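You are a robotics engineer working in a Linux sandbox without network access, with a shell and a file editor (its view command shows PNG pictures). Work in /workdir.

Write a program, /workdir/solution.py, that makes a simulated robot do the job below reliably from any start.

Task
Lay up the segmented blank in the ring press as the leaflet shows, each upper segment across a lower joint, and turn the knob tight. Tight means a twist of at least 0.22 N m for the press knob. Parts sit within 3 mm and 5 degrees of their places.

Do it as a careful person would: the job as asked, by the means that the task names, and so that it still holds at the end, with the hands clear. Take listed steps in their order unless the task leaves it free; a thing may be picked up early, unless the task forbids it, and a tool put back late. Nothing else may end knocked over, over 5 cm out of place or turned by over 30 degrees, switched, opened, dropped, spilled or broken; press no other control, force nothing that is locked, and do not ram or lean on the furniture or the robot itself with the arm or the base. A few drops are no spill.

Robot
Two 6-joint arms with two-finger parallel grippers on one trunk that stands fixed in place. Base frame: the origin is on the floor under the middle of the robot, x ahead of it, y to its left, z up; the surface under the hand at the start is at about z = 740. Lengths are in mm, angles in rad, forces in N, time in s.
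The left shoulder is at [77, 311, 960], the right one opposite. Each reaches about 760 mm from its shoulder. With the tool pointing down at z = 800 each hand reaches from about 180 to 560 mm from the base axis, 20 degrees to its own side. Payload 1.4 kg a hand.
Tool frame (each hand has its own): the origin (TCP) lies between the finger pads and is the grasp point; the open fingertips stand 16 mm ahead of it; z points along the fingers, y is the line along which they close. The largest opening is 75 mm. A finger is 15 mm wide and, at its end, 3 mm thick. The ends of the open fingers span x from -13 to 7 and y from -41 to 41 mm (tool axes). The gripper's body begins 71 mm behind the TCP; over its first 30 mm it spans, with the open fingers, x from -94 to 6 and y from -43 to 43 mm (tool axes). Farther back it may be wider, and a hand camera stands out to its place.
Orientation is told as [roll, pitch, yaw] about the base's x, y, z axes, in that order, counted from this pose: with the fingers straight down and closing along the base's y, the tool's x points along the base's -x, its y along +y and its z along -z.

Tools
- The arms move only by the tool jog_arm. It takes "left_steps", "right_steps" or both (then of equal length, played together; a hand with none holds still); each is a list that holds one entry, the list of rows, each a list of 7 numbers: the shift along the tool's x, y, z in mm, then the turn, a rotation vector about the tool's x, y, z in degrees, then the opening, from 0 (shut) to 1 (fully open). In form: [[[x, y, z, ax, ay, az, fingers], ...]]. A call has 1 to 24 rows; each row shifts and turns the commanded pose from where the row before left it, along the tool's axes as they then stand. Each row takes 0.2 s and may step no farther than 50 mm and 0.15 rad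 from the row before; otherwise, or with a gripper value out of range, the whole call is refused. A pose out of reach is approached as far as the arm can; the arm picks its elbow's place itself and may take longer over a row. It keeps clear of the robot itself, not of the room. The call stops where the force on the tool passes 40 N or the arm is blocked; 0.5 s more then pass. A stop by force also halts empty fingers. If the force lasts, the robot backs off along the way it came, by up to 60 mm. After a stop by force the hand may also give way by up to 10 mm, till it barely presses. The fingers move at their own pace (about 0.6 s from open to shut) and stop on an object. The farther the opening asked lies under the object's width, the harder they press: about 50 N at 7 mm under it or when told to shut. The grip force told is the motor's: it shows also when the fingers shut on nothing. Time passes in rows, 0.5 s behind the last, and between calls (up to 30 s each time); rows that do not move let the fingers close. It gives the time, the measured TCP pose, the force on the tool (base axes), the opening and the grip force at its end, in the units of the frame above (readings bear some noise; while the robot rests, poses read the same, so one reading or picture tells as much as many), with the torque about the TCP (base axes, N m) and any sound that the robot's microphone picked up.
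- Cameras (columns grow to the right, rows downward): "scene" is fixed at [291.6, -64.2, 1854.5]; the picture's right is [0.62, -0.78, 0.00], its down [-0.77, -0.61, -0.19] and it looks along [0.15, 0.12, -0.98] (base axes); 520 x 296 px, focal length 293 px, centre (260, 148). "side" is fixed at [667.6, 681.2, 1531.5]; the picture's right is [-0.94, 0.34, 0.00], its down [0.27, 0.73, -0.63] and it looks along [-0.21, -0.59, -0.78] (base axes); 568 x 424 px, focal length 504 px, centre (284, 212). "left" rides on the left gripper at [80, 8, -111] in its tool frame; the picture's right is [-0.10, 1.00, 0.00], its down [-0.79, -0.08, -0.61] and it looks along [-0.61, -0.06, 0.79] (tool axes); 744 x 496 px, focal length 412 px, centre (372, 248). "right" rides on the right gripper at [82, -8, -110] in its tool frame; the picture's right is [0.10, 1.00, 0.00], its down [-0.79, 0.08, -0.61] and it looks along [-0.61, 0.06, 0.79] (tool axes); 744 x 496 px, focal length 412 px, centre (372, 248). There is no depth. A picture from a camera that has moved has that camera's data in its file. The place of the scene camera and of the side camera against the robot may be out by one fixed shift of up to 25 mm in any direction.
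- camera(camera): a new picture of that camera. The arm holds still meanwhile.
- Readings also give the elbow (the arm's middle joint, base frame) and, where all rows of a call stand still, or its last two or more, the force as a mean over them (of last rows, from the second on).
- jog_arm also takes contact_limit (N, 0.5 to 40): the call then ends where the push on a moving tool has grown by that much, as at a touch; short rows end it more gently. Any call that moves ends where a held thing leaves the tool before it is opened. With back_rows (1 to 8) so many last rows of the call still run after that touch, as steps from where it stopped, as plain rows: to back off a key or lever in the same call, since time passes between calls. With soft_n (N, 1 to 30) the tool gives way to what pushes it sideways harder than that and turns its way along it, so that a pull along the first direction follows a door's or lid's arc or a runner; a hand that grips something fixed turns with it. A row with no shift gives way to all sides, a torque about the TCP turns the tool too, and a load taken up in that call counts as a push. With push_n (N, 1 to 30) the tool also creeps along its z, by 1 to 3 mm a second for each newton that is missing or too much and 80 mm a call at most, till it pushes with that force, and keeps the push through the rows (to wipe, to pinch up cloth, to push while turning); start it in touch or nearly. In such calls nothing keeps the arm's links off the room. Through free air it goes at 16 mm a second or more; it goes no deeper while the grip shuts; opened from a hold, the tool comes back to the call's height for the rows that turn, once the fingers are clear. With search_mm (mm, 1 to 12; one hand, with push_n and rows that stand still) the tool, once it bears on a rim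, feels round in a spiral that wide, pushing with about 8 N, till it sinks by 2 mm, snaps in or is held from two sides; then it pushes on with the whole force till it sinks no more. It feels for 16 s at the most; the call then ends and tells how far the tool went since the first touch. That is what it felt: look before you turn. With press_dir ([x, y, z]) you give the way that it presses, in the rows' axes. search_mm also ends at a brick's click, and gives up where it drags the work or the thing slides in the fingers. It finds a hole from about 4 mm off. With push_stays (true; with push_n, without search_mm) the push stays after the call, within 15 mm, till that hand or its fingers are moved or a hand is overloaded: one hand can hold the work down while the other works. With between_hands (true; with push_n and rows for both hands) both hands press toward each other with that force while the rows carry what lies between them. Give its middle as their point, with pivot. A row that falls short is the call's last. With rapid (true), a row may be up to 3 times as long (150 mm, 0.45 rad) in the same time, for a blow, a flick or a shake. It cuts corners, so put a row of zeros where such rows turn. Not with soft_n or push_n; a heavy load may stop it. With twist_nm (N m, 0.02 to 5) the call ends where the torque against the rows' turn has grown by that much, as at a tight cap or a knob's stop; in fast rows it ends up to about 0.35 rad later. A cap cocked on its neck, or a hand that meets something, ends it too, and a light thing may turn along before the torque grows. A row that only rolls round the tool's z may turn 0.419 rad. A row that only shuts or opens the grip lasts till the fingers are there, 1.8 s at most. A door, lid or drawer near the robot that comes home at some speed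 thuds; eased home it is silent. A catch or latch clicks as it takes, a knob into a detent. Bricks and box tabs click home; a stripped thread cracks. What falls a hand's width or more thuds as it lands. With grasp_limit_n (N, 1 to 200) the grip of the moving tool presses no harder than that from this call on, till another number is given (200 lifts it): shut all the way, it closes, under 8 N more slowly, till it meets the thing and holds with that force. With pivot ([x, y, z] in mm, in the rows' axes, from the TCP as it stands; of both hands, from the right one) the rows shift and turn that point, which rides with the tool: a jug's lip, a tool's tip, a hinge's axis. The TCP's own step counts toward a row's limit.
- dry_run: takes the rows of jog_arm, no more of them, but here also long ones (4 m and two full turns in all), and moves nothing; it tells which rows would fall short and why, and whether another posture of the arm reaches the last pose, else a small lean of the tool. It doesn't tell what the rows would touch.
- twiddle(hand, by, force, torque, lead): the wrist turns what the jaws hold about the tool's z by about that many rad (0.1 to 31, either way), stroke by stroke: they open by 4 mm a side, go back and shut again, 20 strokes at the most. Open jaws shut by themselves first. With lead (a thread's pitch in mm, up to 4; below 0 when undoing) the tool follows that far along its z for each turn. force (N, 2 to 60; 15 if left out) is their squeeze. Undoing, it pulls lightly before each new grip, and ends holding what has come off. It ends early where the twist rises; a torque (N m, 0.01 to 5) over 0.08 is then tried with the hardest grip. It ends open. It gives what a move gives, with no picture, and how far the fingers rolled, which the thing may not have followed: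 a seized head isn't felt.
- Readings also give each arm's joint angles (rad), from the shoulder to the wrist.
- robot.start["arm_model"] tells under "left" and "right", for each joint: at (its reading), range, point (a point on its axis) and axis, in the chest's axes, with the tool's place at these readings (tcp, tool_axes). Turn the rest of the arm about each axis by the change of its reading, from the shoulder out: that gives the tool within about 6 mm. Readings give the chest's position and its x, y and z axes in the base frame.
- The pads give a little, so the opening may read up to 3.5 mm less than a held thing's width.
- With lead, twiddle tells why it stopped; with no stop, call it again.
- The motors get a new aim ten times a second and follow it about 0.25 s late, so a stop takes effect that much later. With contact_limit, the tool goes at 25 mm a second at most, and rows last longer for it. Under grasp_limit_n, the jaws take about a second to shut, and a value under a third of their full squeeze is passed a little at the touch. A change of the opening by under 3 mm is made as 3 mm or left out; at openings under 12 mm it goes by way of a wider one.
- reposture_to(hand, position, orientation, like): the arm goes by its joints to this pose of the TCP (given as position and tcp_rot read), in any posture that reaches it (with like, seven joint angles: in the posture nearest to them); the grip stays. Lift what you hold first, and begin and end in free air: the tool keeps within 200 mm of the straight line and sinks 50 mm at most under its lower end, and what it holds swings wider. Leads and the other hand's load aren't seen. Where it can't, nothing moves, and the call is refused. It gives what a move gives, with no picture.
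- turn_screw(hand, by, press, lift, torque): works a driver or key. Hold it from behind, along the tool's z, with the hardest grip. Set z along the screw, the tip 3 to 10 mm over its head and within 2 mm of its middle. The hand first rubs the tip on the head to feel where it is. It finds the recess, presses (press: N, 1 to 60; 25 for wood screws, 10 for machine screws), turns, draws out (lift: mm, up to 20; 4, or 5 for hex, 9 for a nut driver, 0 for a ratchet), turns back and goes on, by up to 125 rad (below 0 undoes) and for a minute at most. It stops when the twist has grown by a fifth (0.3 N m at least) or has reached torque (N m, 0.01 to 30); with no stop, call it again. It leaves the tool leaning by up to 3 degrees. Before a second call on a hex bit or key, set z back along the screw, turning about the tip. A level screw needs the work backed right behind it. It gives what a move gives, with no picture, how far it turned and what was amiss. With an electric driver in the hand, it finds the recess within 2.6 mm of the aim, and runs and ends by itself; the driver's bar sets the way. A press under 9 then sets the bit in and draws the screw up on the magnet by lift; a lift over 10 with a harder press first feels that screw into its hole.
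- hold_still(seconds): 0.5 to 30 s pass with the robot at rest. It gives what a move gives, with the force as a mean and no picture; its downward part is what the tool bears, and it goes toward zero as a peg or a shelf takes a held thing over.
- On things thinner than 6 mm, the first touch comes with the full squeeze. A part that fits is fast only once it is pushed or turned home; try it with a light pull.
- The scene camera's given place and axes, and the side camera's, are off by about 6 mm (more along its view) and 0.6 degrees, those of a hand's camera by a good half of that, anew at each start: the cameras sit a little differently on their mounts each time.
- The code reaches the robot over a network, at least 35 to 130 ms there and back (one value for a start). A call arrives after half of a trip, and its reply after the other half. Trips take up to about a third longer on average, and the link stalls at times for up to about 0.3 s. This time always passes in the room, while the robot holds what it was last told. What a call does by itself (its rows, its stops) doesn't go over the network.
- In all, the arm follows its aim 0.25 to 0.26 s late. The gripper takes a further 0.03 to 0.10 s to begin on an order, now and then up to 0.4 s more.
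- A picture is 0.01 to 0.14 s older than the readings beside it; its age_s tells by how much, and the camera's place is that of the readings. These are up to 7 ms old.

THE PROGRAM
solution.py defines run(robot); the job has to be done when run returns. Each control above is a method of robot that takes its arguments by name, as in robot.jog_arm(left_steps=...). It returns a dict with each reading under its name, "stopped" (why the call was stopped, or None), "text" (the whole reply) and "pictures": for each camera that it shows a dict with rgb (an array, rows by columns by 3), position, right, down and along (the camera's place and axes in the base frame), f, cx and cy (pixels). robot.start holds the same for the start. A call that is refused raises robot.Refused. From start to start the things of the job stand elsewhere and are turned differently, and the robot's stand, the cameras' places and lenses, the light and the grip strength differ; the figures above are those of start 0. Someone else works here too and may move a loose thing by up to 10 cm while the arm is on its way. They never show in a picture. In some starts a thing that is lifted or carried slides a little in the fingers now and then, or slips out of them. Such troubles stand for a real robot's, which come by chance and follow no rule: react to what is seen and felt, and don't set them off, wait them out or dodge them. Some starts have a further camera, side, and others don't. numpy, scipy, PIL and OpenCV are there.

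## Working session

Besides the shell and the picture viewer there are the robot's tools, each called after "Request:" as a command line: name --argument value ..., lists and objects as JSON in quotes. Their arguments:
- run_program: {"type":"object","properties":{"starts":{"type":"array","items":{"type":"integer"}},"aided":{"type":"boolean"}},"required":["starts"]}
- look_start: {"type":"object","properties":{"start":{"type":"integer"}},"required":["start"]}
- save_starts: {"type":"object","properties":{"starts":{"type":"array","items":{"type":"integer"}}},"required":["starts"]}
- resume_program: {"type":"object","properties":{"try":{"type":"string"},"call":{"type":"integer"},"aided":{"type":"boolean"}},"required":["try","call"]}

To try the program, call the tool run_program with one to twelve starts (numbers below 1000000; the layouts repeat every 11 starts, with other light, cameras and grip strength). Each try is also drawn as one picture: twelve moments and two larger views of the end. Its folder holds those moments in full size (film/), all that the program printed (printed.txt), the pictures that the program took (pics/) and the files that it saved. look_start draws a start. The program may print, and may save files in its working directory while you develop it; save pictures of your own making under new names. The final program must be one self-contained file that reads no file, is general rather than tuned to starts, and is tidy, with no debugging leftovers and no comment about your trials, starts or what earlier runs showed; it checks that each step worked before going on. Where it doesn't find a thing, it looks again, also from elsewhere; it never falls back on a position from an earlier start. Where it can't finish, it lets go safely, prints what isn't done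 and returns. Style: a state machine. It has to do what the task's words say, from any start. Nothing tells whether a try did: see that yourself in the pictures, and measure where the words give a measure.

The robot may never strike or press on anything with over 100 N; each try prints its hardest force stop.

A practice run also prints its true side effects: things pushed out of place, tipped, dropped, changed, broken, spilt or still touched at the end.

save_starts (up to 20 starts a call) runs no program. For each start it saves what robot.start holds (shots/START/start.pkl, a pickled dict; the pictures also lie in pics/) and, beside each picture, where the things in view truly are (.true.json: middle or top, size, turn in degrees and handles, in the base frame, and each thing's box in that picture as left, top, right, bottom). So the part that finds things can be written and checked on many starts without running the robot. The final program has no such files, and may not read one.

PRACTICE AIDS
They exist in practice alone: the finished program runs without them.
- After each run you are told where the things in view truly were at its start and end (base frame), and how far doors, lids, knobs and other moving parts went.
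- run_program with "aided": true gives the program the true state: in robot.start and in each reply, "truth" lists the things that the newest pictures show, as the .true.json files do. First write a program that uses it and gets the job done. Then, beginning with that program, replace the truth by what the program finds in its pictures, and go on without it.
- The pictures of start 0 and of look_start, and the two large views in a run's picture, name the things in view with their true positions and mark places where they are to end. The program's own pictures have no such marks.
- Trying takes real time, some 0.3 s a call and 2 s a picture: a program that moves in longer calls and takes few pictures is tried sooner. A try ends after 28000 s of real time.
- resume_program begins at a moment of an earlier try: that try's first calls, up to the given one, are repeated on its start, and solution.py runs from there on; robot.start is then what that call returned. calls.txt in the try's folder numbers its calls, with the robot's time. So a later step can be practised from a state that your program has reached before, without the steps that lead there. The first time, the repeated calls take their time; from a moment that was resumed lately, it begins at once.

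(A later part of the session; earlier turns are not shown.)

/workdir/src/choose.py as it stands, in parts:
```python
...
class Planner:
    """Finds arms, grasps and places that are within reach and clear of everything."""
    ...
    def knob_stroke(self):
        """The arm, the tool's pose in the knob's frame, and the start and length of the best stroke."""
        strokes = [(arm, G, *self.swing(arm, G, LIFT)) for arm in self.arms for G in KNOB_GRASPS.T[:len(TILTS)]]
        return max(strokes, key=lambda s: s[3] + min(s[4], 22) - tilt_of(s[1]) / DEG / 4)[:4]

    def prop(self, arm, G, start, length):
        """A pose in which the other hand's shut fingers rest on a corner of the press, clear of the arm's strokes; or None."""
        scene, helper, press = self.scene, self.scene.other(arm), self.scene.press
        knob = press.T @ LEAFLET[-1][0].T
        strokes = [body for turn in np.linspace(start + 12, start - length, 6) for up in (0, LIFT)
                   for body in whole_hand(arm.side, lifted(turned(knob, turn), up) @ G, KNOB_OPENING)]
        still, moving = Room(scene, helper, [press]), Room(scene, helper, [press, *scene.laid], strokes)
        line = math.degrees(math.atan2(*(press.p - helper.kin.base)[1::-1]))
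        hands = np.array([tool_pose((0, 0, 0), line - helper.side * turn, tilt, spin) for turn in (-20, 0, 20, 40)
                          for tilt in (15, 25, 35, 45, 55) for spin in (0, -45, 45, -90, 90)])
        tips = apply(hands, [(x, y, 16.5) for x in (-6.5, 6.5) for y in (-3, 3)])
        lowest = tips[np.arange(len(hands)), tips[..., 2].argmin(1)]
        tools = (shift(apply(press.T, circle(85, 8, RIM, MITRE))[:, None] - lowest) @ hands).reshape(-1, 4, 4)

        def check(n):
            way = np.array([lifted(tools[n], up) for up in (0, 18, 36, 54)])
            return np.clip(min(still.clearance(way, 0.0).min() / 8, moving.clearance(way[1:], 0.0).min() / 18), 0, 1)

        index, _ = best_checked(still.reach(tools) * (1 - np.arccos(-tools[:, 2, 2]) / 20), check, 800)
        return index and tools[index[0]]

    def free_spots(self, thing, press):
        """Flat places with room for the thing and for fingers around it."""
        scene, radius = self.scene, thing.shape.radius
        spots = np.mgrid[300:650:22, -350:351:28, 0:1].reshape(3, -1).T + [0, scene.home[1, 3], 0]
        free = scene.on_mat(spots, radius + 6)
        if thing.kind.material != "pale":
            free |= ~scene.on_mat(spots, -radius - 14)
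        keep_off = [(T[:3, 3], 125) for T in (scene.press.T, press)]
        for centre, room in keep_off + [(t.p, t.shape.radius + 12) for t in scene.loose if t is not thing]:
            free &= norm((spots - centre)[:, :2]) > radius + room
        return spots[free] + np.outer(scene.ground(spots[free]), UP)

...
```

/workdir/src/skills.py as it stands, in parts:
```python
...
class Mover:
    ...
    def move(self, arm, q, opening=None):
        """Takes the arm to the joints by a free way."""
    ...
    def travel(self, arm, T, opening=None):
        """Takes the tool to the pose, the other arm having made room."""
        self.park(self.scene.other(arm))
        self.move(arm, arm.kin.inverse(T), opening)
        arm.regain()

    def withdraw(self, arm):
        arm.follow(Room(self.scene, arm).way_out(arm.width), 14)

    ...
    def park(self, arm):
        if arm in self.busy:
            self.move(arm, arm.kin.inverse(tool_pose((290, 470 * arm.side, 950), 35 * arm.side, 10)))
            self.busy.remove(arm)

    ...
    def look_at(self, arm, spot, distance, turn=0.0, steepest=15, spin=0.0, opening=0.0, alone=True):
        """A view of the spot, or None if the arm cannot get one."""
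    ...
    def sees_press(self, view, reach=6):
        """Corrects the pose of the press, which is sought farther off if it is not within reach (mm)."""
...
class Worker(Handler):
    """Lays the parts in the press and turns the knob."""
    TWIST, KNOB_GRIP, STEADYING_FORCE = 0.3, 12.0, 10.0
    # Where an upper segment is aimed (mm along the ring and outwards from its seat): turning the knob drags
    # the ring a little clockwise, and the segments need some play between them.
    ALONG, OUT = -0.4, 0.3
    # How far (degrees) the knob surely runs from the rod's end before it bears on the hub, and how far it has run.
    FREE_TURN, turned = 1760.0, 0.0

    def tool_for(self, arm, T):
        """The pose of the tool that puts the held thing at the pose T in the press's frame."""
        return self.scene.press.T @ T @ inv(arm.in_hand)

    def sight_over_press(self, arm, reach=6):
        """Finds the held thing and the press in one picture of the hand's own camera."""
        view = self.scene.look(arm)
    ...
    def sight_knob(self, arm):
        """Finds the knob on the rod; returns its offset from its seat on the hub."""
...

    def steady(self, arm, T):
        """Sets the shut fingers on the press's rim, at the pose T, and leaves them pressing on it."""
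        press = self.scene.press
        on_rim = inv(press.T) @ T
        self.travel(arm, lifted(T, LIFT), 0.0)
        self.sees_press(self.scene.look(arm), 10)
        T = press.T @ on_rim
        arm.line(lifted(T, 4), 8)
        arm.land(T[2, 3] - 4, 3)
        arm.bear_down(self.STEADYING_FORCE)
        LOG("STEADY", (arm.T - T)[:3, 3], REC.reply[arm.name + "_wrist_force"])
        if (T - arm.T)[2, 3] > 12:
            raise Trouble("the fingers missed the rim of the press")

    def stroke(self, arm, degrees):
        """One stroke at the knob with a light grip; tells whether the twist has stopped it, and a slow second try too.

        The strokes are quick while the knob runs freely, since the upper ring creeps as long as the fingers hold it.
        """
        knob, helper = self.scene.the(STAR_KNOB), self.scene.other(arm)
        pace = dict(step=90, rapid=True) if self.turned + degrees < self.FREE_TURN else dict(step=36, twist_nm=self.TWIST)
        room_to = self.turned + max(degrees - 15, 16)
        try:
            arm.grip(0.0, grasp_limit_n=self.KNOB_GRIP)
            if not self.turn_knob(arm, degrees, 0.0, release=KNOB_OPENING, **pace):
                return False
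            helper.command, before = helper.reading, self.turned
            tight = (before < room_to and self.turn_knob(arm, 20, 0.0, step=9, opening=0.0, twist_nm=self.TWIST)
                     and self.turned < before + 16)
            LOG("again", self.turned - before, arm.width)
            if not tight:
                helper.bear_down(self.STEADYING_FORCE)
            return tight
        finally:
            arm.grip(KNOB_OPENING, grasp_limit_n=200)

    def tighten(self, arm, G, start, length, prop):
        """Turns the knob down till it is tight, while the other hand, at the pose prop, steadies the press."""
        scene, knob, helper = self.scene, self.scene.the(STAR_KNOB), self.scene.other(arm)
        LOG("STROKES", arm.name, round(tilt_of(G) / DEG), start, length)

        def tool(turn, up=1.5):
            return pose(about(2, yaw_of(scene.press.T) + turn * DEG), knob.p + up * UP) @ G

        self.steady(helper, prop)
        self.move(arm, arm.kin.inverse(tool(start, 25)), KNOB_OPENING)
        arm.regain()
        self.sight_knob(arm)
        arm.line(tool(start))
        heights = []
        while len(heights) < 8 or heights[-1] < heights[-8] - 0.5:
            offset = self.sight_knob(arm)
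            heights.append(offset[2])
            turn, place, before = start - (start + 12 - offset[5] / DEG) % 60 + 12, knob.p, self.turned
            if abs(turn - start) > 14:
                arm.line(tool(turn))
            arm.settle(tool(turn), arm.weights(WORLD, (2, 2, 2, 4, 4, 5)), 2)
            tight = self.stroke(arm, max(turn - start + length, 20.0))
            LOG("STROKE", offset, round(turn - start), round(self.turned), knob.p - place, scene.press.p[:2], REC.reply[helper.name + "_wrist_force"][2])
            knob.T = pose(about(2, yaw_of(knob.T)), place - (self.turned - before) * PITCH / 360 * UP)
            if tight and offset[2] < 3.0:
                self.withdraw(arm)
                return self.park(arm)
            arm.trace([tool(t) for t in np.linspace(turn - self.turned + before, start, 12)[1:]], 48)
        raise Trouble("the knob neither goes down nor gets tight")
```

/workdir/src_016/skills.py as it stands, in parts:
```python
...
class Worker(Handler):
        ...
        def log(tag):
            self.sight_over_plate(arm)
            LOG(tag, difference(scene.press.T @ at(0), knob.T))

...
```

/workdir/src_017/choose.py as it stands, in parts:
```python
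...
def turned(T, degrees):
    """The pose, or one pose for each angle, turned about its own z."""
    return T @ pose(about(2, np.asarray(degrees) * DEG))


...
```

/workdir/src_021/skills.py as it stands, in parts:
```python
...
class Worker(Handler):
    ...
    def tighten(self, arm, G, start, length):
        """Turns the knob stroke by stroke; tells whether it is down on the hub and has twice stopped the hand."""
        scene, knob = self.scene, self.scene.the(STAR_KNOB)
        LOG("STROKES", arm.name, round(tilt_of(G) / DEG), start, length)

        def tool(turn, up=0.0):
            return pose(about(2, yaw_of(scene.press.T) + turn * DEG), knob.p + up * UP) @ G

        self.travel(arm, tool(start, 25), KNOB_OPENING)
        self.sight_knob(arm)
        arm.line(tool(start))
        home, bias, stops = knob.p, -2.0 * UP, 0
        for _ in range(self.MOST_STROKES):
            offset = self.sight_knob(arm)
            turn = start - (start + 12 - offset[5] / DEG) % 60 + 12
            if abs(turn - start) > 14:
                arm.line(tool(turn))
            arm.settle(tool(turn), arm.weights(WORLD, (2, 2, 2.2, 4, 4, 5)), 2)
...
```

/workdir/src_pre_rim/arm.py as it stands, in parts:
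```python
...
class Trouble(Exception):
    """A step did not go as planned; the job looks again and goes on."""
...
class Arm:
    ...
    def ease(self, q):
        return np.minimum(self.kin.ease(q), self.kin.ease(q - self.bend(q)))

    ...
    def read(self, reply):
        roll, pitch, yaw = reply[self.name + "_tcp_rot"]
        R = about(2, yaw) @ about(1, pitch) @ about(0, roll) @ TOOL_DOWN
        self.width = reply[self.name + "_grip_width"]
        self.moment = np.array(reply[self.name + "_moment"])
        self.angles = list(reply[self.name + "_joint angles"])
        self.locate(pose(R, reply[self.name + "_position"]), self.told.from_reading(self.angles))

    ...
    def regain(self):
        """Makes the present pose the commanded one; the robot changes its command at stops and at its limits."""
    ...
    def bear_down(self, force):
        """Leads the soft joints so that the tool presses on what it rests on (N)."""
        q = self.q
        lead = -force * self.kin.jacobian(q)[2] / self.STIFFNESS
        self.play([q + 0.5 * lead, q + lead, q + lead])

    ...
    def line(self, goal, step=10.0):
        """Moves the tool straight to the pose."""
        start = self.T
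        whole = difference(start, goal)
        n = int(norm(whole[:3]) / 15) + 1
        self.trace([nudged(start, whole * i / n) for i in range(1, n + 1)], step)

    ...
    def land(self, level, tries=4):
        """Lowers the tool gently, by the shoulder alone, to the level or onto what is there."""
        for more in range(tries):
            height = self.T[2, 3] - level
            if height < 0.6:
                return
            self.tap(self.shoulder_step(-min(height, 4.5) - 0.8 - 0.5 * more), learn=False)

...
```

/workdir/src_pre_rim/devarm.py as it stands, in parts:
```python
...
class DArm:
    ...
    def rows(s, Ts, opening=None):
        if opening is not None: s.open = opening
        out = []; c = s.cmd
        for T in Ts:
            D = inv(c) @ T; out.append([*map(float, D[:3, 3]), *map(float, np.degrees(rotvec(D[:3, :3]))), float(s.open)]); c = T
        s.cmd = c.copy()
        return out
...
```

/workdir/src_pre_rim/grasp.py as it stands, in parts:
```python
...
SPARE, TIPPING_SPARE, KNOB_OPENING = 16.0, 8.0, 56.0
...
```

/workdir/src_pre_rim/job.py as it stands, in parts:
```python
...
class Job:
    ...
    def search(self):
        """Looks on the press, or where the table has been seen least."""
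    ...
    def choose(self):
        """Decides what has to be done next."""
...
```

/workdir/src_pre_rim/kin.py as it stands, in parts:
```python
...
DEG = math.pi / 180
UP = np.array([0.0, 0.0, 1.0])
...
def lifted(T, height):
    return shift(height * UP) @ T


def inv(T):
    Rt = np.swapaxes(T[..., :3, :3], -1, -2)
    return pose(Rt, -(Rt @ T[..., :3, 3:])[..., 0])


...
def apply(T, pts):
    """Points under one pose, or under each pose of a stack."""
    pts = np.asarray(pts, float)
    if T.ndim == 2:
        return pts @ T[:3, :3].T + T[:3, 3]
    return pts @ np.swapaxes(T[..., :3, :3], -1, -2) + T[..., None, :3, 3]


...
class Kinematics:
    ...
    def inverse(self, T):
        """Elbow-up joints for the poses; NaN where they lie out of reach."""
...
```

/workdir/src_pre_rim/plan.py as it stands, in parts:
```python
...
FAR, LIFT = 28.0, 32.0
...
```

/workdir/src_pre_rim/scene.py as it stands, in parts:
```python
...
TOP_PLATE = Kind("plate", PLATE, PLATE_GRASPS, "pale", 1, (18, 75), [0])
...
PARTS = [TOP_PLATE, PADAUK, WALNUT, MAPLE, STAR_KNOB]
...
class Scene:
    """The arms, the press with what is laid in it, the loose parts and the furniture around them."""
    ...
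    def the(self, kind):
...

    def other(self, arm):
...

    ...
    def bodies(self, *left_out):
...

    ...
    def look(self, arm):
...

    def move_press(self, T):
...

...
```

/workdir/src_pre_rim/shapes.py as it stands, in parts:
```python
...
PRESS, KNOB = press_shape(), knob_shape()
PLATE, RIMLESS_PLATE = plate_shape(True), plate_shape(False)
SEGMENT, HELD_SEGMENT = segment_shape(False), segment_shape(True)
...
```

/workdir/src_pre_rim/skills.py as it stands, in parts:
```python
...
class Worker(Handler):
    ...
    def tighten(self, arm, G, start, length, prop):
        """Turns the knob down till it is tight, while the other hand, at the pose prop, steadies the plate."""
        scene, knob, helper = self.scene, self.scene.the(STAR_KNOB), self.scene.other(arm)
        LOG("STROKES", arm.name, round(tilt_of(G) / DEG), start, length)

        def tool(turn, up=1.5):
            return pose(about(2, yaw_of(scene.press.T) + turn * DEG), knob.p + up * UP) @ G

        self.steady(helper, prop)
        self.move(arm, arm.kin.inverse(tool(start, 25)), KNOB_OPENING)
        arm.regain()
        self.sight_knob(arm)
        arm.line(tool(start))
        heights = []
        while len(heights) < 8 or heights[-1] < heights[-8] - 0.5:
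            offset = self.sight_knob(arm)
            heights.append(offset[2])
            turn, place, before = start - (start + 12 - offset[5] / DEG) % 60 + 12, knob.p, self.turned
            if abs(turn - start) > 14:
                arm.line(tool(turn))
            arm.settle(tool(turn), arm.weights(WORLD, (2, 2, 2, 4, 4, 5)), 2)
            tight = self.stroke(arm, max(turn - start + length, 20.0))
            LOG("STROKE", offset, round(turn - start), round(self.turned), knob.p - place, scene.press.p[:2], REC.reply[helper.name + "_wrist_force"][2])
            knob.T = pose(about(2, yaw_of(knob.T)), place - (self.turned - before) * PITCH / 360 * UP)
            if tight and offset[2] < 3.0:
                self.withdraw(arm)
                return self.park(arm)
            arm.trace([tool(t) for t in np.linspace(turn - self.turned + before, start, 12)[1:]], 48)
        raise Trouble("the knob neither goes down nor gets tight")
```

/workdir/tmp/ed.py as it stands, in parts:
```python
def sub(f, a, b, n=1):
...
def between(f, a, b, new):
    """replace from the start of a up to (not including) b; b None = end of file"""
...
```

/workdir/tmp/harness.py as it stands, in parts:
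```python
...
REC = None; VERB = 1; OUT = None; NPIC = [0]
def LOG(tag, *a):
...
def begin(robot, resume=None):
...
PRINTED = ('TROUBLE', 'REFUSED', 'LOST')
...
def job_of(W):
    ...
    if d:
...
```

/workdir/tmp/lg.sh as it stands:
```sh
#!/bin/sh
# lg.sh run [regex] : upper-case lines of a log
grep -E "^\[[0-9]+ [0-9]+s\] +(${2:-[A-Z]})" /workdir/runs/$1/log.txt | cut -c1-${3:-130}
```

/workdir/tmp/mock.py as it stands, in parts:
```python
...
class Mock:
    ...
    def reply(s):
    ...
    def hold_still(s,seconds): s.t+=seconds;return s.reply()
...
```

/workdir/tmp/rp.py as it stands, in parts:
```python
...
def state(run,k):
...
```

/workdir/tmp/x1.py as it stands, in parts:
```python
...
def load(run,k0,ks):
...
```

```bash
cd /workdir/tmp && cat > e49.py <<'EOF'
from ed import *
old = open('/workdir/src_pre_rim/choose.py').read()
i, j = old.index("    def prop(self, arm, G"), old.index("    def free_spots(")
open('/workdir/tmp/prop_rim.txt','w').write(open('/workdir/src/choose.py').read().split("    def prop(self, arm, G")[1].split("    def free_spots(")[0])
between('choose', "    def prop(self, arm, G, start, length):", "    def free_spots(", old[i:j])
between('skills', "    def steady(self, arm, T):", "    def stroke(", '''    def steady(self, arm, T):
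        """Sets the shut fingers on the plate, at the pose T in the press's frame, and leaves them pressing on it."""
        T = self.scene.press.T @ T
        self.move(arm, arm.kin.inverse(lifted(T, LIFT)), 0.0)
        arm.regain()
        arm.line(lifted(T, 4), 8)
        PROBE(arm, "over")  # dev
        arm.land(T[2, 3] - 4, 3)
        PROBE(arm, "landed")  # dev
        arm.bear_down(self.STEADYING_FORCE)
        PROBE(arm, "pressed")  # dev
        LOG("STEADY", (arm.T - T)[:3, 3], REC.reply[arm.name + "_wrist_force"])
        if (T - arm.T)[2, 3] > 12:
            raise Trouble("the fingers missed the plate")

''')
sub('skills', '''        self.steady(helper, prop)
        self.move(arm, arm.kin.inverse(tool(start, 25)), KNOB_OPENING)
        arm.regain()
''', '''        self.travel(arm, tool(start, 25), KNOB_OPENING)
''')
sub('skills', '''            offset = self.sight_knob(arm)
            heights.append(offset[2])
''', '''            if helper not in self.busy and self.turned + length > self.IDLE_TURN:
                self.steady(helper, prop)
            elif helper in self.busy: PROBE(helper, "stroke")  # dev
            offset = self.sight_knob(arm)
            heights.append(offset[2])
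''')
sub('skills', "    FREE_TURN, turned = 1760.0, 0.0", "    IDLE_TURN, FREE_TURN, turned = 980.0, 1760.0, 0.0")
sub('skills', "steadies the press.", "steadies the plate.")
sub('skills', "and self.turned < before + 16)", "and self.turned < before + 8)")
sub('choose', "        return index and tools[index[0]]\n\n    def free_spots", "        return index and inv(scene.press.T) @ tools[index[0]]\n\n    def free_spots")
sub('choose', '"""A pose in which the other hand', '"""A pose, in the press\'s frame, in which the other hand')
EOF
python3 e49.py; cat > t2.py <<'EOF'
import os; os.environ['SRC']='src_044B'
from rp import *
out={}
for n in (53,55,62):
    R=f'044_start{n}';L=open(f'../runs/{R}/log.txt').read().split('\n')
    k=int([l for l in L if 'state tighten' in l][0][1:].split()[0]);W=state(R,k);S=W.scene;P=Planner(S);arm,G,st,ln=P.knob_stroke();pr=P.prop(arm,G,st,ln)
    out[n]=inv(S.press.T)@pr
W=state('044_start63',865);S=W.scene
for n,a in ((53,1),(55,1),(62,0)):
    T=S.press.T@out[n];h=S.arms[a];print(n,h.ease(h.kin.inverse(T)),h.ease(h.kin.inverse(lifted(T,32))),T[:3,:3].round(2).tolist())
pickle.dump(out,open('props.pkl','wb'))
EOF
python3 t2.py
cat > probe.py <<'EOF'
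def ring(tag):
    T = REC.truth
    if T is None: return
    T = T['things'] if isinstance(T, dict) and 'things' in T else T
    if isinstance(T, dict): T = sum([v['things'] if isinstance(v, dict) else v for v in T.values()], [])
    pr = [t for t in T or [] if t['name'] == 'ring press']
    if not pr: return LOG('RING', tag, 'no press')
    px, py = pr[0]['centre'][:2]; yaw = pr[0]['yaw'] + 90; rows = {}
    for t in T:
        if t['name'][:3] in ('map', 'pad') and math.hypot(t['centre'][0] - px, t['centre'][1] - py) < 70:
            x, y = t['centre'][:2]; a = math.degrees(math.atan2(y - py, x - px)) - yaw; i = int(round((a - 22.5) / 45)) % 8
            u = (22.5 + 45 * i + yaw) * DEG; r = np.array([math.cos(u), math.sin(u)]); d = np.array([x - px, y - py]) - 52 * r
            rows[i] = '%4.1f,%4.1f' % (d @ [r[1], -r[0]], d @ r)
    oth = ['%s(%d,%d,%d,y%d)' % (t['name'][-5:], t['centre'][0] - px, t['centre'][1] - py, t['centre'][2], t.get('yaw', 0)) for t in T if 'plate' in t['name']]
    LOG('RING', '%-7s' % tag, (int(px), int(py), int(yaw)), ' | '.join(rows.get(i, ' ' * 9) for i in range(8)), *oth)
PR = {}
def PROBE(arm, tag):
    if not isinstance(arm, Arm): return
    S = REC.W.scene
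    if tag == 'stroke': arm.read(REC.reply)
    F = REC.reply[arm.name + '_wrist_force']
    v = Scene.look(S, arm); tips = np.array([(x, y, 16.5) for x in (-6.5, 6.5) for y in (-3, 3)])
    if tag == 'over':
        PR['tip'] = tips[apply(arm.T, tips)[:, 2].argmin()]
        PR['P'] = search(v, PRESS, list(turned(S.press.T, (0, -3, 3))), 22, (9, 9, 4, 1.5, 1.5, 5), S.bodies(S.press)).T
    keep = S.press.T; S.move_press(PR['P'])
    p = search(v, PRESS, [PR['P'], lifted(PR['P'], -4)], 14, (5, 5, 5, 2, 2, 2), S.bodies(S.press)); PR['P'] = p.T; S.move_press(p.T)
    plate = S.the(TOP_PLATE); pl = search(v, PLATE, [plate.T], 8, (2, 2, .3, .2, .2, .1), S.bodies(plate, *(t for t in S.laid if t.shape is SEGMENT)))
    S.move_press(keep)
    tip = apply(arm.T, PR['tip']); seen = apply(inv(p.T), tip)
    if tag in ('over', 'landed'): PR['t0'], PR['s0'] = tip, seen
    LOG('TIP', '%-7s' % tag, 'read', tip - PR['t0'], 'seen', seen - PR['s0'], 'q%.2f' % p.quality, 'plate', (inv(p.T) @ pl.T)[:2, 3], 'q%.2f' % pl.quality, 'F', F, 'at', seen)
    ring(tag)
EOF
cat > res.py <<'EOF'
RESUME='/workdir/runs/044_start63/state865.pkl'
def run(robot):
    W = begin(robot, RESUME); J = job_of(W); S = W.scene
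    global PRINTED; PRINTED += ('KNOB rise', 'STEADY', 'again', 'TIGHT')
    J.inspected = set(PARTS); props = pickle.load(open('/workdir/tmp/props.pkl', 'rb'))
    for n, a in ((55, 1), (62, 0)):
        h = S.arms[a]; W.park(S.other(h))
        W.look_at(h, S.press.p + 30 * UP, 260, steepest=35); W.sees_press(S.look(h), 12); ring('before')
        W.steady(h, props[n])
        for k in range(2):
            h.read(REC.hold_still(seconds=10)); PROBE(h, 'held')
        h.bear_down(10.0); PROBE(h, 'again')
        h.read(REC.hold_still(seconds=8)); PROBE(h, 'held')
        h.line(lifted(h.T, 20), 6); PROBE(h, 'lifted'); W.withdraw(h)
    stroke = W.stroke
    def stroke2(arm, degrees):
        ring('%d' % W.turned)
        if W.turned > 1350 and W.STEADYING_FORCE < 15:
            W.STEADYING_FORCE = 18.0; S.other(arm).bear_down(18.0); PROBE(S.other(arm), '18 N')
        return stroke(arm, degrees)
    W.stroke = stroke2
    J.run(J.choose)
    W.look_at(S.arms[0], S.press.p + 30 * UP, 245, steepest=45); ring('end')
EOF
cd /workdir; ./build.sh tmp/harness.py tmp/probe.py tmp/res.py && python3 -c "import solution" && sed -n '/    def tighten(self, arm, G/,$p' src/skills.py; grep -n "def look" -A14 src/scene.py | head -50
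```

```text
53 35.99989993366411 35.99989993366411 [[-0.97, 0.13, 0.19], [0.23, 0.56, 0.8], [0.0, 0.82, -0.57]]
55 36.930817185890845 36.930817185890845 [[-0.97, 0.13, 0.2], [0.23, 0.57, 0.79], [-0.01, 0.81, -0.58]]
62 37.54440250331408 36.53602937624265 [[-0.78, 0.59, 0.2], [0.22, 0.56, -0.79], [-0.58, -0.58, -0.57]]
    def tighten(self, arm, G, start, length, prop):
        """Turns the knob down till it is tight, while the other hand, at the pose prop, steadies the plate."""
        scene, knob, helper = self.scene, self.scene.the(STAR_KNOB), self.scene.other(arm)
        LOG("STROKES", arm.name, round(tilt_of(G) / DEG), start, length)

        def tool(turn, up=1.5):
            return pose(about(2, yaw_of(scene.press.T) + turn * DEG), knob.p + up * UP) @ G

        self.travel(arm, tool(start, 25), KNOB_OPENING)
        self.sight_knob(arm)
        arm.line(tool(start))
        heights = []
        while len(heights) < 8 or heights[-1] < heights[-8] - 0.5:
            if helper not in self.busy and self.turned + length > self.IDLE_TURN:
                self.steady(helper, prop)
            elif helper in self.busy: PROBE(helper, "stroke")  # dev
            offset = self.sight_knob(arm)
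            heights.append(offset[2])
            turn, place, before = start - (start + 12 - offset[5] / DEG) % 60 + 12, knob.p, self.turned
            if abs(turn - start) > 14:
                arm.line(tool(turn))
            arm.settle(tool(turn), arm.weights(WORLD, (2, 2, 2, 4, 4, 5)), 2)
            tight = self.stroke(arm, max(turn - start + length, 20.0))
            LOG("STROKE", offset, round(turn - start), round(self.turned), knob.p - place, scene.press.p[:2], REC.reply[helper.name + "_wrist_force"][2])
            knob.T = pose(about(2, yaw_of(knob.T)), place - (self.turned - before) * PITCH / 360 * UP)
            if tight and offset[2] < 3.0:
                self.withdraw(arm)
                return self.park(arm)
            arm.trace([tool(t) for t in np.linspace(turn - self.turned + before, start, 12)[1:]], 48)
        raise Trouble("the knob neither goes down nor gets tight")
181:    def look(self, arm):
182-        return self.view(arm, arm.picture())
183-
184-    def move_press(self, T):
185-        for thing in self.laid:
186-            thing.T = rigid(T @ inv(self.press.T) @ thing.T)
187-        self.press.T = rigid(T)
188-
189-    def sight_press(self, view):
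190-        """The best fit of the press, sought where it was and at the broad pale patches of the view."""
191-        others, best = self.bodies(self.press), Fit(self.home)
192-        for start in self.press_guesses(view):
193-            middle = start[:3, 3]
194-            ray, reach = unit(middle - view.eye), int(32 * view.scale_at(middle))
195-            turns = [rot(ray * roll * DEG) @ about(2, yaw * DEG) for roll in (0, -4, 4) for yaw in (0, -7, 7)]
```

Request:
resume_program --try "044_start63" --call 865 --aided true

```text
start 63: the program ran to its end; ended at 2062 s after 283 calls; force stops 0; side effects: none; picture: runs/047_start63/film.png
truly, at the start (base frame, mm): ring press middle [570.0, -50.0, 796.0], turned -90.0 degrees; walnut segment middle [434.0, -9.0, 760.0], turned -101.0 degrees; walnut segment middle [339.0, 91.0, 751.0], turned 126.0 degrees; walnut segment middle [348.0, 303.0, 751.0], turned 25.0 degrees; walnut segment middle [459.0, 374.0, 754.0], turned -4.0 degrees; walnut segment middle [525.0, -205.0, 760.0], turned -90.0 degrees; walnut segment middle [393.0, -122.0, 751.0], turned 110.0 degrees; walnut segment middle [294.0, -342.0, 751.0], turned 107.0 degrees; walnut segment middle [464.0, -441.0, 760.0], turned 102.0 degrees; maple segment middle [698.0, 91.0, 760.0], turned -76.0 degrees; maple segment middle [578.0, 111.0, 760.0], turned 39.0 degrees; maple segment middle [557.0, 204.0, 760.0], turned -18.0 degrees; maple segment middle [621.0, 323.0, 760.0], turned 140.0 degrees; padauk segment middle [740.0, -106.0, 754.0], turned -91.0 degrees; padauk segment middle [689.0, -217.0, 760.0], turned 80.0 degrees; padauk segment middle [525.0, -290.0, 760.0], turned -90.0 degrees
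truly, at the end (base frame, mm): ring press middle [488.0, -70.0, 796.0], turned -91.0 degrees; walnut segment middle [488.0, -121.0, 772.0], turned 179.0 degrees; walnut segment middle [489.0, -17.0, 772.0], turned -1.0 degrees; walnut segment middle [525.0, -33.0, 772.0], turned -46.0 degrees; walnut segment middle [436.0, -68.0, 772.0], turned -91.0 degrees; walnut segment middle [452.0, -32.0, 772.0], turned 44.0 degrees; walnut segment middle [451.0, -106.0, 772.0], turned 134.0 degrees; maple segment middle [507.0, -119.0, 794.0], turned -159.0 degrees; maple segment middle [537.0, -49.0, 794.0], turned -69.0 degrees; maple segment middle [468.0, -21.0, 794.0], turned 23.0 degrees; maple segment middle [440.0, -91.0, 794.0], turned 111.0 degrees; padauk segment middle [509.0, -20.0, 794.0], turned -23.0 degrees; padauk segment middle [468.0, -119.0, 793.0], turned 156.0 degrees; padauk segment middle [439.0, -51.0, 794.0], turned 66.0 degrees; press plate middle [488.0, -69.0, 820.0], turned 58.0 degrees; press knob middle [488.0, -70.0, 846.0], turned -73.0 degrees
[880 1521s] STEADY [-2.6 -1.8 -5. ] [-0.4, 0.8, 9.0]
[905 1579s] STEADY [-2.6  0.8 -6.4] [2.9, -1.1, 10.2]
[940 1652s] KNOB rise 6.31 [-1.4  1.1  6.6]
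[957 1683s] KNOB rise 8.60 [-0.6  1.4  8.8]
[973 1712s] KNOB rise 5.88 [-1.6  2.2  6.5]
[996 1748s] KNOB rise 9.80 [ 0.3  1.2 10.1]
[1023 1790s] KNOB rise 0.05 [-2.9  2.6  2.5]
[1077 1913s] STEADY [-0.9  2.3 -5.6] [1.1, -0.5, 8.6]
[1141 2042s] again -0.20 37.80
[1144 2050s] TIGHT 2027.15
```

```bash
cd /workdir; sh tmp/lg.sh 047_start63 'TIP|RING|KNOB|STEADY|STROKE|TWIST|again|TROUBLE|TIGHT' 175
```

```text
[870 1507s] RING before  (494, -74, 1)           |  0.3, 1.9 | -1.0, 0.8 | -1.6, 1.1 | -1.0, 0.8 | -0.3, 0.6 | -0.1, 0.4 |           plate(0,0,820,y60)
[874 1516s] TIP over    read [0. 0. 0.] seen [0. 0. 0.] q0.91 plate [-0.4 -0.3] q0.82 F [0.6, -0.8, -0.4] at [ -4.1 -51.1  70.5]
[874 1516s] RING over    (494, -74, 1)           |  0.3, 1.9 | -1.0, 0.8 | -1.6, 1.1 | -1.0, 0.8 | -0.3, 0.6 | -0.1, 0.4 |           plate(0,0,820,y60)
[878 1519s] TIP landed  read [0. 0. 0.] seen [0. 0. 0.] q0.90 plate [-0.4 -0.2] q0.83 F [-2.3, 0.6, 0.6] at [ -6.7 -50.7  64.3]
[878 1519s] RING landed  (494, -74, 1)           |  0.3, 1.9 | -1.0, 0.8 | -1.6, 1.1 | -1.0, 0.8 | -0.3, 0.6 | -0.1, 0.4 |           plate(0,0,820,y60)
[880 1521s] TIP pressed read [-0.5 -1.8 -2.5] seen [ 0.1  0.1 -0.7] q0.88 plate [-0.4 -0.2] q0.84 F [-0.4, 0.8, 9.0] at [ -6.6 -50.7  63.6]
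[880 1521s] RING pressed (494, -74, 1)           |  0.3, 1.9 | -1.0, 0.8 | -1.6, 1.1 | -1.0, 0.8 | -0.3, 0.6 | -0.1, 0.4 |           plate(0,0,820,y60)
[880 1521s] STEADY [-2.6 -1.8 -5. ] [-0.4, 0.8, 9.0]
[882 1532s] TIP held    read [-0.7 -1.7 -2.6] seen [-0.1 -0.3 -0.4] q0.89 plate [-0.6 -0.6] q0.82 F [-0.1, 0.9, 9.5] at [ -6.9 -51.   63.8]
[882 1532s] RING held    (494, -74, 1)           |  0.3, 1.9 | -1.0, 0.8 | -1.6, 1.1 | -1.0, 0.8 | -0.6, 1.5 | -0.1, 0.4 |           plate(0,0,820,y60)
[884 1542s] TIP held    read [-0.8 -1.7 -2.7] seen [-0.2 -0.3 -0.5] q0.90 plate [-0.7 -0.5] q0.82 F [-0.5, 0.9, 9.8] at [ -6.9 -51.   63.8]
[884 1542s] RING held    (494, -74, 1)           |  0.3, 1.9 | -1.0, 0.8 | -1.6, 1.1 | -1.0, 0.8 | -0.6, 1.5 | -0.1, 0.4 |           plate(-1,0,820,y60)
[886 1544s] TIP again   read [-0.7 -2.  -2.7] seen [-0.2 -0.2 -0.4] q0.90 plate [-0.7 -0.5] q0.83 F [-2.3, 0.5, 10.0] at [ -6.9 -50.9  63.8]
[886 1544s] RING again   (494, -74, 1)           |  0.3, 1.9 | -1.0, 0.8 | -1.6, 1.1 | -1.0, 0.8 | -0.6, 1.5 | -0.1, 0.4 |           plate(-1,0,820,y60)
[888 1553s] TIP held    read [-0.6 -2.  -2.8] seen [-0.1 -0.3 -0.5] q0.90 plate [-0.5 -0.6] q0.83 F [-2.6, 0.6, 9.6] at [ -6.8 -51.   63.8]
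[888 1553s] RING held    (494, -74, 1)           |  0.3, 1.9 | -1.0, 0.8 | -1.6, 1.1 | -1.0, 0.8 | -0.6, 1.5 | -0.1, 0.4 |           plate(0,0,820,y60)
[890 1556s] TIP lifted  read [ 0.5 -0.9 18.7] seen [ 0.5 -0.5 18.7] q0.88 plate [-0.6 -0.3] q0.80 F [-0.7, 1.2, 0.3] at [ -6.2 -51.2  83. ]
[890 1556s] RING lifted  (494, -74, 1)           |  0.3, 1.9 | -1.0, 0.8 | -1.6, 1.1 | -1.0, 0.8 | -0.3, 0.6 | -0.1, 0.4 |           plate(0,0,820,y60)
[895 1566s] RING before  (494, -74, 1) -0.6, 1.7 |  0.3, 1.9 | -1.0, 0.8 | -1.6, 1.1 | -1.0, 0.8 | -0.3, 0.6 | -0.1, 0.4 |           plate(0,0,820,y60)
[899 1574s] TIP over    read [0. 0. 0.] seen [0. 0. 0.] q0.89 plate [-0.2 -0. ] q0.87 F [-0.3, -0.5, 0.0] at [10.5 54.5 69. ]
[899 1574s] RING over    (494, -74, 1) -0.6, 1.7 |  0.3, 1.9 | -1.0, 0.8 | -1.6, 1.1 | -1.0, 0.8 | -0.3, 0.6 | -0.1, 0.4 |           plate(0,0,820,y60)
[903 1578s] TIP landed  read [0. 0. 0.] seen [0. 0. 0.] q0.87 plate [-0.1 -0.1] q0.87 F [-0.5, -0.8, 1.5] at [ 9.1 53.8 64.1]
[903 1578s] RING landed  (494, -74, 1) -0.6, 1.7 |  0.3, 1.9 | -1.0, 0.8 | -1.6, 1.1 | -1.0, 0.8 | -0.6, 1.5 | -0.1, 0.4 |           plate(0,0,820,y60)
[905 1579s] TIP pressed read [-0.2  1.8 -4.1] seen [ 0.2 -0.7 -1.2] q0.86 plate [ 0.4 -0.8] q0.88 F [2.9, -1.1, 10.2] at [ 9.3 53.2 63. ]
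[905 1579s] RING pressed (494, -74, 1) -0.6, 1.7 |  0.3, 1.9 | -1.0, 0.8 | -1.6, 1.1 | -1.0, 0.8 | -0.6, 1.5 | -0.1, 0.4 |           plate(-1,0,820,y60)
[905 1579s] STEADY [-2.6  0.8 -6.4] [2.9, -1.1, 10.2]
[907 1590s] TIP held    read [-0.5  1.8 -4.2] seen [-0.4  0.4 -0.5] q0.87 plate [-0.3  0.3] q0.86 F [1.9, -0.3, 8.7] at [ 8.7 54.2 63.7]
[907 1590s] RING held    (494, -74, 1) -1.0, 0.8 |  0.3, 1.9 | -1.0, 0.8 | -1.6, 1.1 | -1.0, 0.8 | -0.3, 0.6 | -0.1, 0.4 |           plate(-1,1,820,y60)
[909 1601s] TIP held    read [-0.7  1.9 -4.2] seen [-0.9  0.6 -0.3] q0.86 plate [-0.5  0.4] q0.84 F [1.9, 0.0, 9.5] at [ 8.1 54.4 63.8]
[909 1601s] RING held    (494, -74, 1) -1.0, 0.8 |  0.3, 1.9 | -1.0, 0.8 | -1.6, 1.1 | -1.0, 0.8 | -0.3, 0.6 | -0.1, 0.4 |           plate(-1,1,820,y60)
[911 1602s] TIP again   read [-0.8  1.8 -4.3] seen [ 0.  -0.6 -1.3] q0.91 plate [ 0.4 -0.8] q0.87 F [1.3, 1.5, 9.4] at [ 9.1 53.2 62.9]
[911 1602s] RING again   (494, -74, 1) -1.0, 0.8 |  0.3, 1.9 | -1.0, 0.8 | -1.6, 1.1 | -1.0, 0.8 | -0.3, 0.6 | -0.1, 0.4 |           plate(-1,1,820,y60)
[913 1611s] TIP held    read [-1.   1.8 -4.3] seen [-0.9  0.6 -0.4] q0.87 plate [-0.5  0.4] q0.85 F [0.9, -0.2, 11.3] at [ 8.1 54.4 63.7]
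[913 1611s] RING held    (494, -74, 1) -1.0, 0.8 |  0.3, 1.9 | -1.0, 0.8 | -1.6, 1.1 | -1.0, 0.8 | -0.3, 0.6 | -0.1, 0.4 |           plate(-1,1,820,y60)
[915 1614s] TIP lifted  read [-3.3  1.7  8.9] seen [-3.7  2.   8.1] q0.86 plate [-0.3  0.1] q0.87 F [7.5, -2.1, -1.1] at [ 5.3 55.8 72.3]
[915 1614s] RING lifted  (494, -74, 1) -1.0, 0.8 |  0.3, 1.9 | -1.0, 0.8 | -1.6, 1.1 | -1.0, 0.8 | -0.3, 0.6 | -0.1, 0.4 |           plate(-1,0,820,y60)
[936 1645s] KNOB [ 1.3  0.5 -1.1 -0.2 -0.8 -1.1]
[940 1652s] KNOB rise 6.31 [-1.4  1.1  6.6]
[953 1676s] KNOB [-0.4 -1.5 -1.2  0.3 -0.3 -0.1]
[957 1683s] KNOB rise 8.60 [-0.6  1.4  8.8]
[969 1705s] KNOB [ 3.1  2.6 -1.2  0.9  0.1  2.2]
[973 1712s] KNOB rise 5.88 [-1.6  2.2  6.5]
[992 1742s] KNOB [-0.5  0.1 -1.4 -0.9  0.3  0.9]
[996 1748s] KNOB rise 9.80 [ 0.3  1.2 10.1]
[1019 1783s] KNOB [-2.1 -2.8 -2.  -0.2 -0.3 -0.2]
[1023 1790s] KNOB rise 0.05 [-2.9  2.6  2.5]
[1025 1794s] STROKES right 33 85 120
[1033 1820s] RING 60      (489, -69, 0) -0.6, 1.3 |  0.6, 1.3 |           | -2.1, 0.2 | -2.3,-0.2 | -1.2, 0.5 | -1.0, 0.4 | -1.2, 0.5 plate(0,0,820,y60)
[1036 1825s] STROKE [-0.  -0.1  5.5  0.2 -0.  63.9] -21 159 [ 0.2 -0.3  0.1] [497.2 -62.9] 1.30
[1038 1830s] RING 159     (489, -69, 0) -0.6, 1.3 |  0.6, 1.3 |           | -2.1, 0.2 | -2.3,-0.2 | -1.2, 0.5 | -1.0, 0.4 | -1.2, 0.5 plate(0,0,820,y60)
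[1041 1837s] STROKE [ -0.1   0.3   5.    0.1   0.1 -31.9] 3 282 [ 0.5  0.1 -0.8] [498.3 -63.8] -0.40
[1043 1842s] RING 282     (489, -69, 0) -0.6, 1.3 |  0.6, 1.3 |           | -2.1, 0.2 | -2.3,-0.2 | -1.2, 0.5 | -1.0, 0.4 | -1.2, 0.5 plate(0,0,820,y60)
[1046 1848s] STROKE [  -0.1    0.     5.3   -0.     0.2 -155. ] 0 402 [-0.9 -0.  -0.9] [498.7 -64.7] -0.20
[1048 1854s] RING 402     (489, -69, 0) -0.6, 1.3 |  0.6, 1.3 |           | -2.1, 0.2 | -2.3,-0.2 | -1.2, 0.5 | -1.0, 0.4 | -1.2, 0.5 plate(0,0,820,y60)
[1051 1860s] STROKE [-0.2 -0.3  4.9  0.2 -0.1 87.2] 2 525 [-0.2  0.1 -0.9] [498.6 -64.3] 0.50
[1053 1865s] RING 524     (489, -69, 0) -0.6, 1.3 |  0.6, 1.3 |           | -2.1, 0.2 | -2.3,-0.2 | -1.2, 0.5 | -1.0, 0.4 | -1.2, 0.5 plate(0,0,820,y60)
[1056 1872s] STROKE [ -0.2  -0.2   4.4   0.1   0.1 -32.8] 2 647 [-0.2  0.7 -0.5] [498.6 -64.1] 0.10
[1058 1877s] RING 646     (489, -69, 0) -0.6, 1.3 |  0.6, 1.3 |           | -2.1, 0.2 | -2.3,-0.2 | -1.2, 0.5 | -1.0, 0.4 | -1.2, 0.5 plate(0,0,820,y60)
[1061 1884s] STROKE [  -0.2   -0.     4.    -0.     0.2 -152.6] 2 769 [ 0.2 -0.6  0.1] [498.2 -63.5] 0.60
[1063 1889s] RING 769     (489, -69, 0) -0.6, 1.3 |  0.6, 1.3 |           | -2.1, 0.2 | -2.3,-0.2 | -1.2, 0.5 | -1.0, 0.4 | -1.2, 0.5 plate(0,0,820,y60)
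[1066 1895s] STROKE [-0.3 -0.3  3.7  0.2 -0.1 85.8] 1 890 [-1.5  0.2 -1.4] [498.3 -64. ] -0.10
[1071 1908s] TIP over    read [0. 0. 0.] seen [0. 0. 0.] q0.83 plate [ 0.9 -0.8] q0.85 F [-1.0, 1.0, 0.0] at [30.5 49.5 68.1]
[1071 1908s] RING over    (488, -70, -1) -0.3, 1.9 |  0.6, 1.7 | -1.0,-0.0 | -2.6,-0.8 | -1.9, 0.4 | -1.2, 0.9 | -0.6, 0.9 | -1.2, 0.9
[1075 1912s] TIP landed  read [0. 0. 0.] seen [0. 0. 0.] q0.86 plate [ 0.7 -1.1] q0.86 F [-2.7, 1.1, 1.1] at [29.1 48.8 63.6]
[1075 1912s] RING landed  (488, -70, -1) -0.3, 1.9 |  0.6, 1.7 | -1.0,-0.0 | -2.6,-0.8 | -1.9, 0.4 | -1.2, 0.9 | -0.6, 0.9 | -1.2, 0.9
[1077 1913s] TIP pressed read [-0.4  2.1 -4.1] seen [-0.8  0.4 -0.4] q0.85 plate [ 0.5 -0.9] q0.85 F [1.1, -0.5, 8.6] at [28.3 49.2 63.2]
[1077 1913s] RING pressed (488, -70, -1) -0.3, 1.9 |  0.6, 1.7 | -1.0,-0.0 | -2.6,-0.8 | -1.9, 0.4 | -1.2, 0.9 | -0.6, 0.9 | -1.2, 0.9
[1077 1913s] STEADY [-0.9  2.3 -5.6] [1.1, -0.5, 8.6]
[1078 1913s] RING 889     (488, -70, -1) -0.3, 1.9 |  0.6, 1.7 | -1.0,-0.0 | -2.6,-0.8 | -1.9, 0.4 | -1.2, 0.9 | -0.6, 0.9 | -1.2, 0.9 plate(0,0,820,y59)
[1081 1920s] STROKE [ -0.3   0.2   2.8   0.1   0.1 -33.2] 2 1012 [ 0.3  0.2 -0.2] [497.3 -64.7] 9.40
[1083 1925s] TIP stroke  read [-0.7  2.1 -4.3] seen [-0.7  0.6 -0.5] q0.82 plate [ 0.7 -0.8] q0.86 F [0.7, 0.0, 8.9] at [28.4 49.4 63. ]
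[1083 1925s] RING stroke  (488, -70, -1) -0.6, 0.9 |  0.6, 1.7 | -1.0,-0.0 | -2.6,-0.8 | -1.9, 0.4 | -1.2, 0.9 | -0.6, 0.9 | -1.2, 0.9 plate(0,0,821,y59)
[1084 1925s] RING 1011    (488, -70, -1) -0.6, 0.9 |  0.6, 1.7 | -1.0,-0.0 | -2.6,-0.8 | -1.9, 0.4 | -1.2, 0.9 | -0.6, 0.9 | -1.2, 0.9
[1087 1931s] STROKE [   0.2    0.2    1.8   -0.     0.2 -158. ] -3 1129 [-0.1 -0.3 -0.5] [497.4 -64.4] 9.10
[1089 1937s] TIP stroke  read [-0.9  2.1 -4.2] seen [-1.   0.5 -0.6] q0.82 plate [ 0.5 -1. ] q0.86 F [-0.3, 0.1, 8.3] at [28.2 49.3 62.9]
[1089 1937s] RING stroke  (488, -70, -1) -1.6, 1.3 |  0.6, 1.7 | -1.0,-0.0 | -2.6,-0.8 | -1.9, 0.4 | -1.2, 0.9 | -0.6, 0.9 | -1.2, 0.9
[1091 1939s] RING 1128    (488, -70, -1) -1.6, 1.3 |  0.6, 1.7 | -1.0,-0.0 | -2.6,-0.8 | -1.9, 0.4 | -1.2, 0.9 | -0.6, 0.9 | -1.2, 0.9
[1094 1945s] STROKE [-0.1  0.5  1.2  0.2 -0.1 91. ] 6 1255 [-0.  -0.5 -0.6] [497.3 -64.4] 9.80
[1096 1951s] TIP stroke  read [-1.1  2.1 -4.3] seen [-0.9  0.7 -0.6] q0.83 plate [ 0.6 -0.8] q0.85 F [0.2, -1.0, 8.5] at [28.2 49.5 63. ]
[1096 1951s] RING stroke  (488, -70, -1) -1.6, 1.3 |  0.6, 1.7 | -1.0,-0.0 | -2.6,-0.8 | -1.9, 0.4 | -1.2, 0.9 | -0.6, 0.9 | -1.2, 0.9
[1097 1951s] RING 1254    (488, -70, -1) -1.6, 1.3 |  0.6, 1.7 | -1.0,-0.0 | -2.6,-0.8 | -1.9, 0.4 | -1.2, 0.9 | -0.6, 0.9 | -1.2, 0.9
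[1100 1957s] STROKE [  0.3   0.1   1.1   0.1   0.1 -37.8] -3 1372 [ 0.5 -0.2  0.1] [496.7 -64. ] 9.00
[1102 1962s] TIP stroke  read [-1.4  2.2 -4.1] seen [-1.1  0.6 -0.6] q0.81 plate [ 0.5 -0.9] q0.85 F [-0.2, -0.6, 9.2] at [28.  49.4 62.9]
[1102 1962s] RING stroke  (488, -70, -1) -1.6, 1.3 |  0.6, 1.7 | -1.0,-0.0 | -2.6,-0.8 | -1.9, 0.4 | -1.2, 0.9 | -0.6, 0.9 | -1.2, 0.9
[1104 1964s] RING 1372    (488, -70, -1) -1.6, 1.3 | -0.3, 1.3 | -1.0,-0.0 | -2.6,-0.8 | -1.9, 0.4 | -1.2, 0.9 | -0.6, 0.9 | -1.2, 0.9
[1106 1966s] TIP 18 N    read [-2.5  3.7 -7.6] seen [-1.   0.8 -0.9] q0.85 plate [ 0.5 -0.7] q0.85 F [4.1, -0.6, 18.1] at [28.1 49.6 62.6]
[1106 1966s] RING 18 N    (488, -70, -1) -1.6, 1.3 |  0.6, 1.7 | -1.0,-0.0 | -2.6,-0.8 | -1.9, 0.4 | -1.2, 0.9 | -0.6, 0.9 | -1.2, 0.9
[1109 1972s] STROKE [  -0.1    0.5    0.4   -0.     0.2 -148.9] 6 1498 [-0.4  0.6  0.2] [497.  -64.3] 17.20
[1111 1978s] TIP stroke  read [-2.7  3.4 -7.7] seen [-0.9  0.9 -0.8] q0.84 plate [ 0.6 -0.5] q0.87 F [3.2, -0.6, 16.7] at [28.2 49.7 62.7]
[1111 1978s] RING stroke  (488, -70, -1) -1.6, 1.3 |  0.6, 1.7 | -1.0,-0.0 | -2.6,-0.8 | -1.9, 0.4 | -1.2, 0.9 | -0.6, 0.9 | -1.2, 0.9
[1112 1978s] RING 1498    (488, -70, -1) -1.6, 1.3 |  0.6, 1.7 | -1.0,-0.0 | -2.6,-0.8 | -1.9, 0.4 | -1.2, 0.9 | -0.6, 0.9 | -1.2, 0.9
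[1115 1984s] STROKE [-0.2 -0.2 -0.   0.2 -0.1 86.5] 1 1620 [-0.3 -0.4 -1. ] [497.5 -63.9] 16.80
[1117 1990s] TIP stroke  read [-3.   3.5 -7.7] seen [-1.   1.1 -0.8] q0.83 plate [ 0.6 -0.3] q0.86 F [1.9, -0.2, 16.6] at [28.2 49.9 62.7]
[1117 1990s] RING stroke  (488, -70, -1) -1.6, 1.3 | -0.3, 1.3 | -1.0,-0.0 | -2.6,-0.8 | -1.9, 0.4 | -1.2, 0.9 | -0.6, 0.9 | -1.2, 0.9
[1118 1990s] RING 1619    (488, -70, -1) -1.6, 1.3 | -0.3, 1.3 | -1.0,-0.0 | -2.6,-0.8 | -1.9, 0.4 | -1.2, 0.9 | -0.6, 0.9 | -1.2, 0.9
[1121 1996s] STROKE [ -0.2  -0.1  -0.6   0.1   0.1 -34.2] 1 1741 [-0.7  0.2 -1.2] [497.6 -64.2] 16.60
[1123 2001s] TIP stroke  read [-3.1  3.6 -7.7] seen [-1.1  1.1 -0.9] q0.84 plate [ 0.7 -0.4] q0.88 F [0.9, -0.7, 17.6] at [28.1 49.9 62.7]
[1123 2001s] RING stroke  (488, -70, -1) -1.6, 1.3 | -0.7, 2.2 | -1.0,-0.0 | -1.7,-0.4 | -1.9, 0.4 | -1.2, 0.9 | -0.6, 0.9 | -2.1, 0.5
[1124 2001s] RING 1740    (488, -70, -1) -1.6, 1.3 | -0.7, 2.2 | -1.0,-0.0 | -1.7,-0.4 | -1.9, 0.4 | -1.2, 0.9 | -0.6, 0.9 | -2.1, 0.5
[1128 2012s] STROKE [  -0.1   -0.5   -0.7   -0.     0.2 -152.2] 3 1863 [0.  1.  0.1] [497.5 -63.9] 16.50
[1130 2017s] TIP stroke  read [-3.4  3.5 -7.7] seen [-1.4  1.2 -0.9] q0.84 plate [ 0.2 -0.3] q0.87 F [1.2, -1.0, 16.3] at [27.8 50.  62.7]
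[1130 2017s] RING stroke  (488, -70, -1) -1.6, 1.3 | -0.7, 2.2 | -0.6, 0.9 | -2.1, 0.5 | -1.9, 0.4 | -1.2, 0.9 | -0.6, 0.9 | -1.7,-0.4
[1131 2017s] RING 1863    (488, -70, -1) -1.6, 1.3 | -0.7, 2.2 | -0.6, 0.9 | -2.1, 0.5 | -1.9, 0.4 | -1.2, 0.9 | -0.6, 0.9 | -1.7,-0.4
[1135 2029s] STROKE [ 0.6 -0.1 -0.9  0.2 -0.1 83.3] -2 1982 [-0.6  0.2 -1.3] [497.  -63.8] 17.10
[1137 2034s] TIP stroke  read [-3.4  3.9 -8.1] seen [-1.6  1.2 -1.1] q0.87 plate [-0.  -0.3] q0.87 F [1.4, -0.2, 16.7] at [27.6 50.  62.4]
[1137 2034s] RING stroke  (488, -70, -1) -1.6, 1.3 | -0.7, 2.2 | -0.6, 0.9 | -2.1, 0.5 | -1.9, 0.4 | -1.2, 0.9 | -0.6, 0.9 | -1.7,-0.4
[1138 2034s] RING 1981    (488, -70, -1) -1.6, 1.3 | -0.7, 2.2 | -0.6, 0.9 | -2.1, 0.5 | -1.9, 0.4 | -1.2, 0.9 | -0.6, 0.9 | -1.7,-0.4
[1140 2041s] TWIST the right arm stopped: stopped in row 11 (right hand): the torque grew by the amount asked; the commanded pose is now the measured one [  1.   5. -11.]
[1141 2042s] TWIST the right arm stopped: stopped in row 5 (right hand): the torque grew by the amount asked; the commanded pose is now the measured one [6. 7. 2.]
[1141 2042s] again -0.20 37.80
[1142 2044s] STROKE [  0.4   0.   -1.    0.1   0.1 -30.7] 4 2027 [ 1.2  1.6 -0.3] [496.8 -63.5] -0.30
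[1144 2050s] TIGHT 2027.15
[1148 2061s] RING end     (488, -70, -1) -1.6, 1.3 | -0.7, 2.2 | -0.6, 0.9 |           | -1.9, 0.4 | -1.2, 0.9 |  0.3, 0.6 | -0.8,-0.0
```

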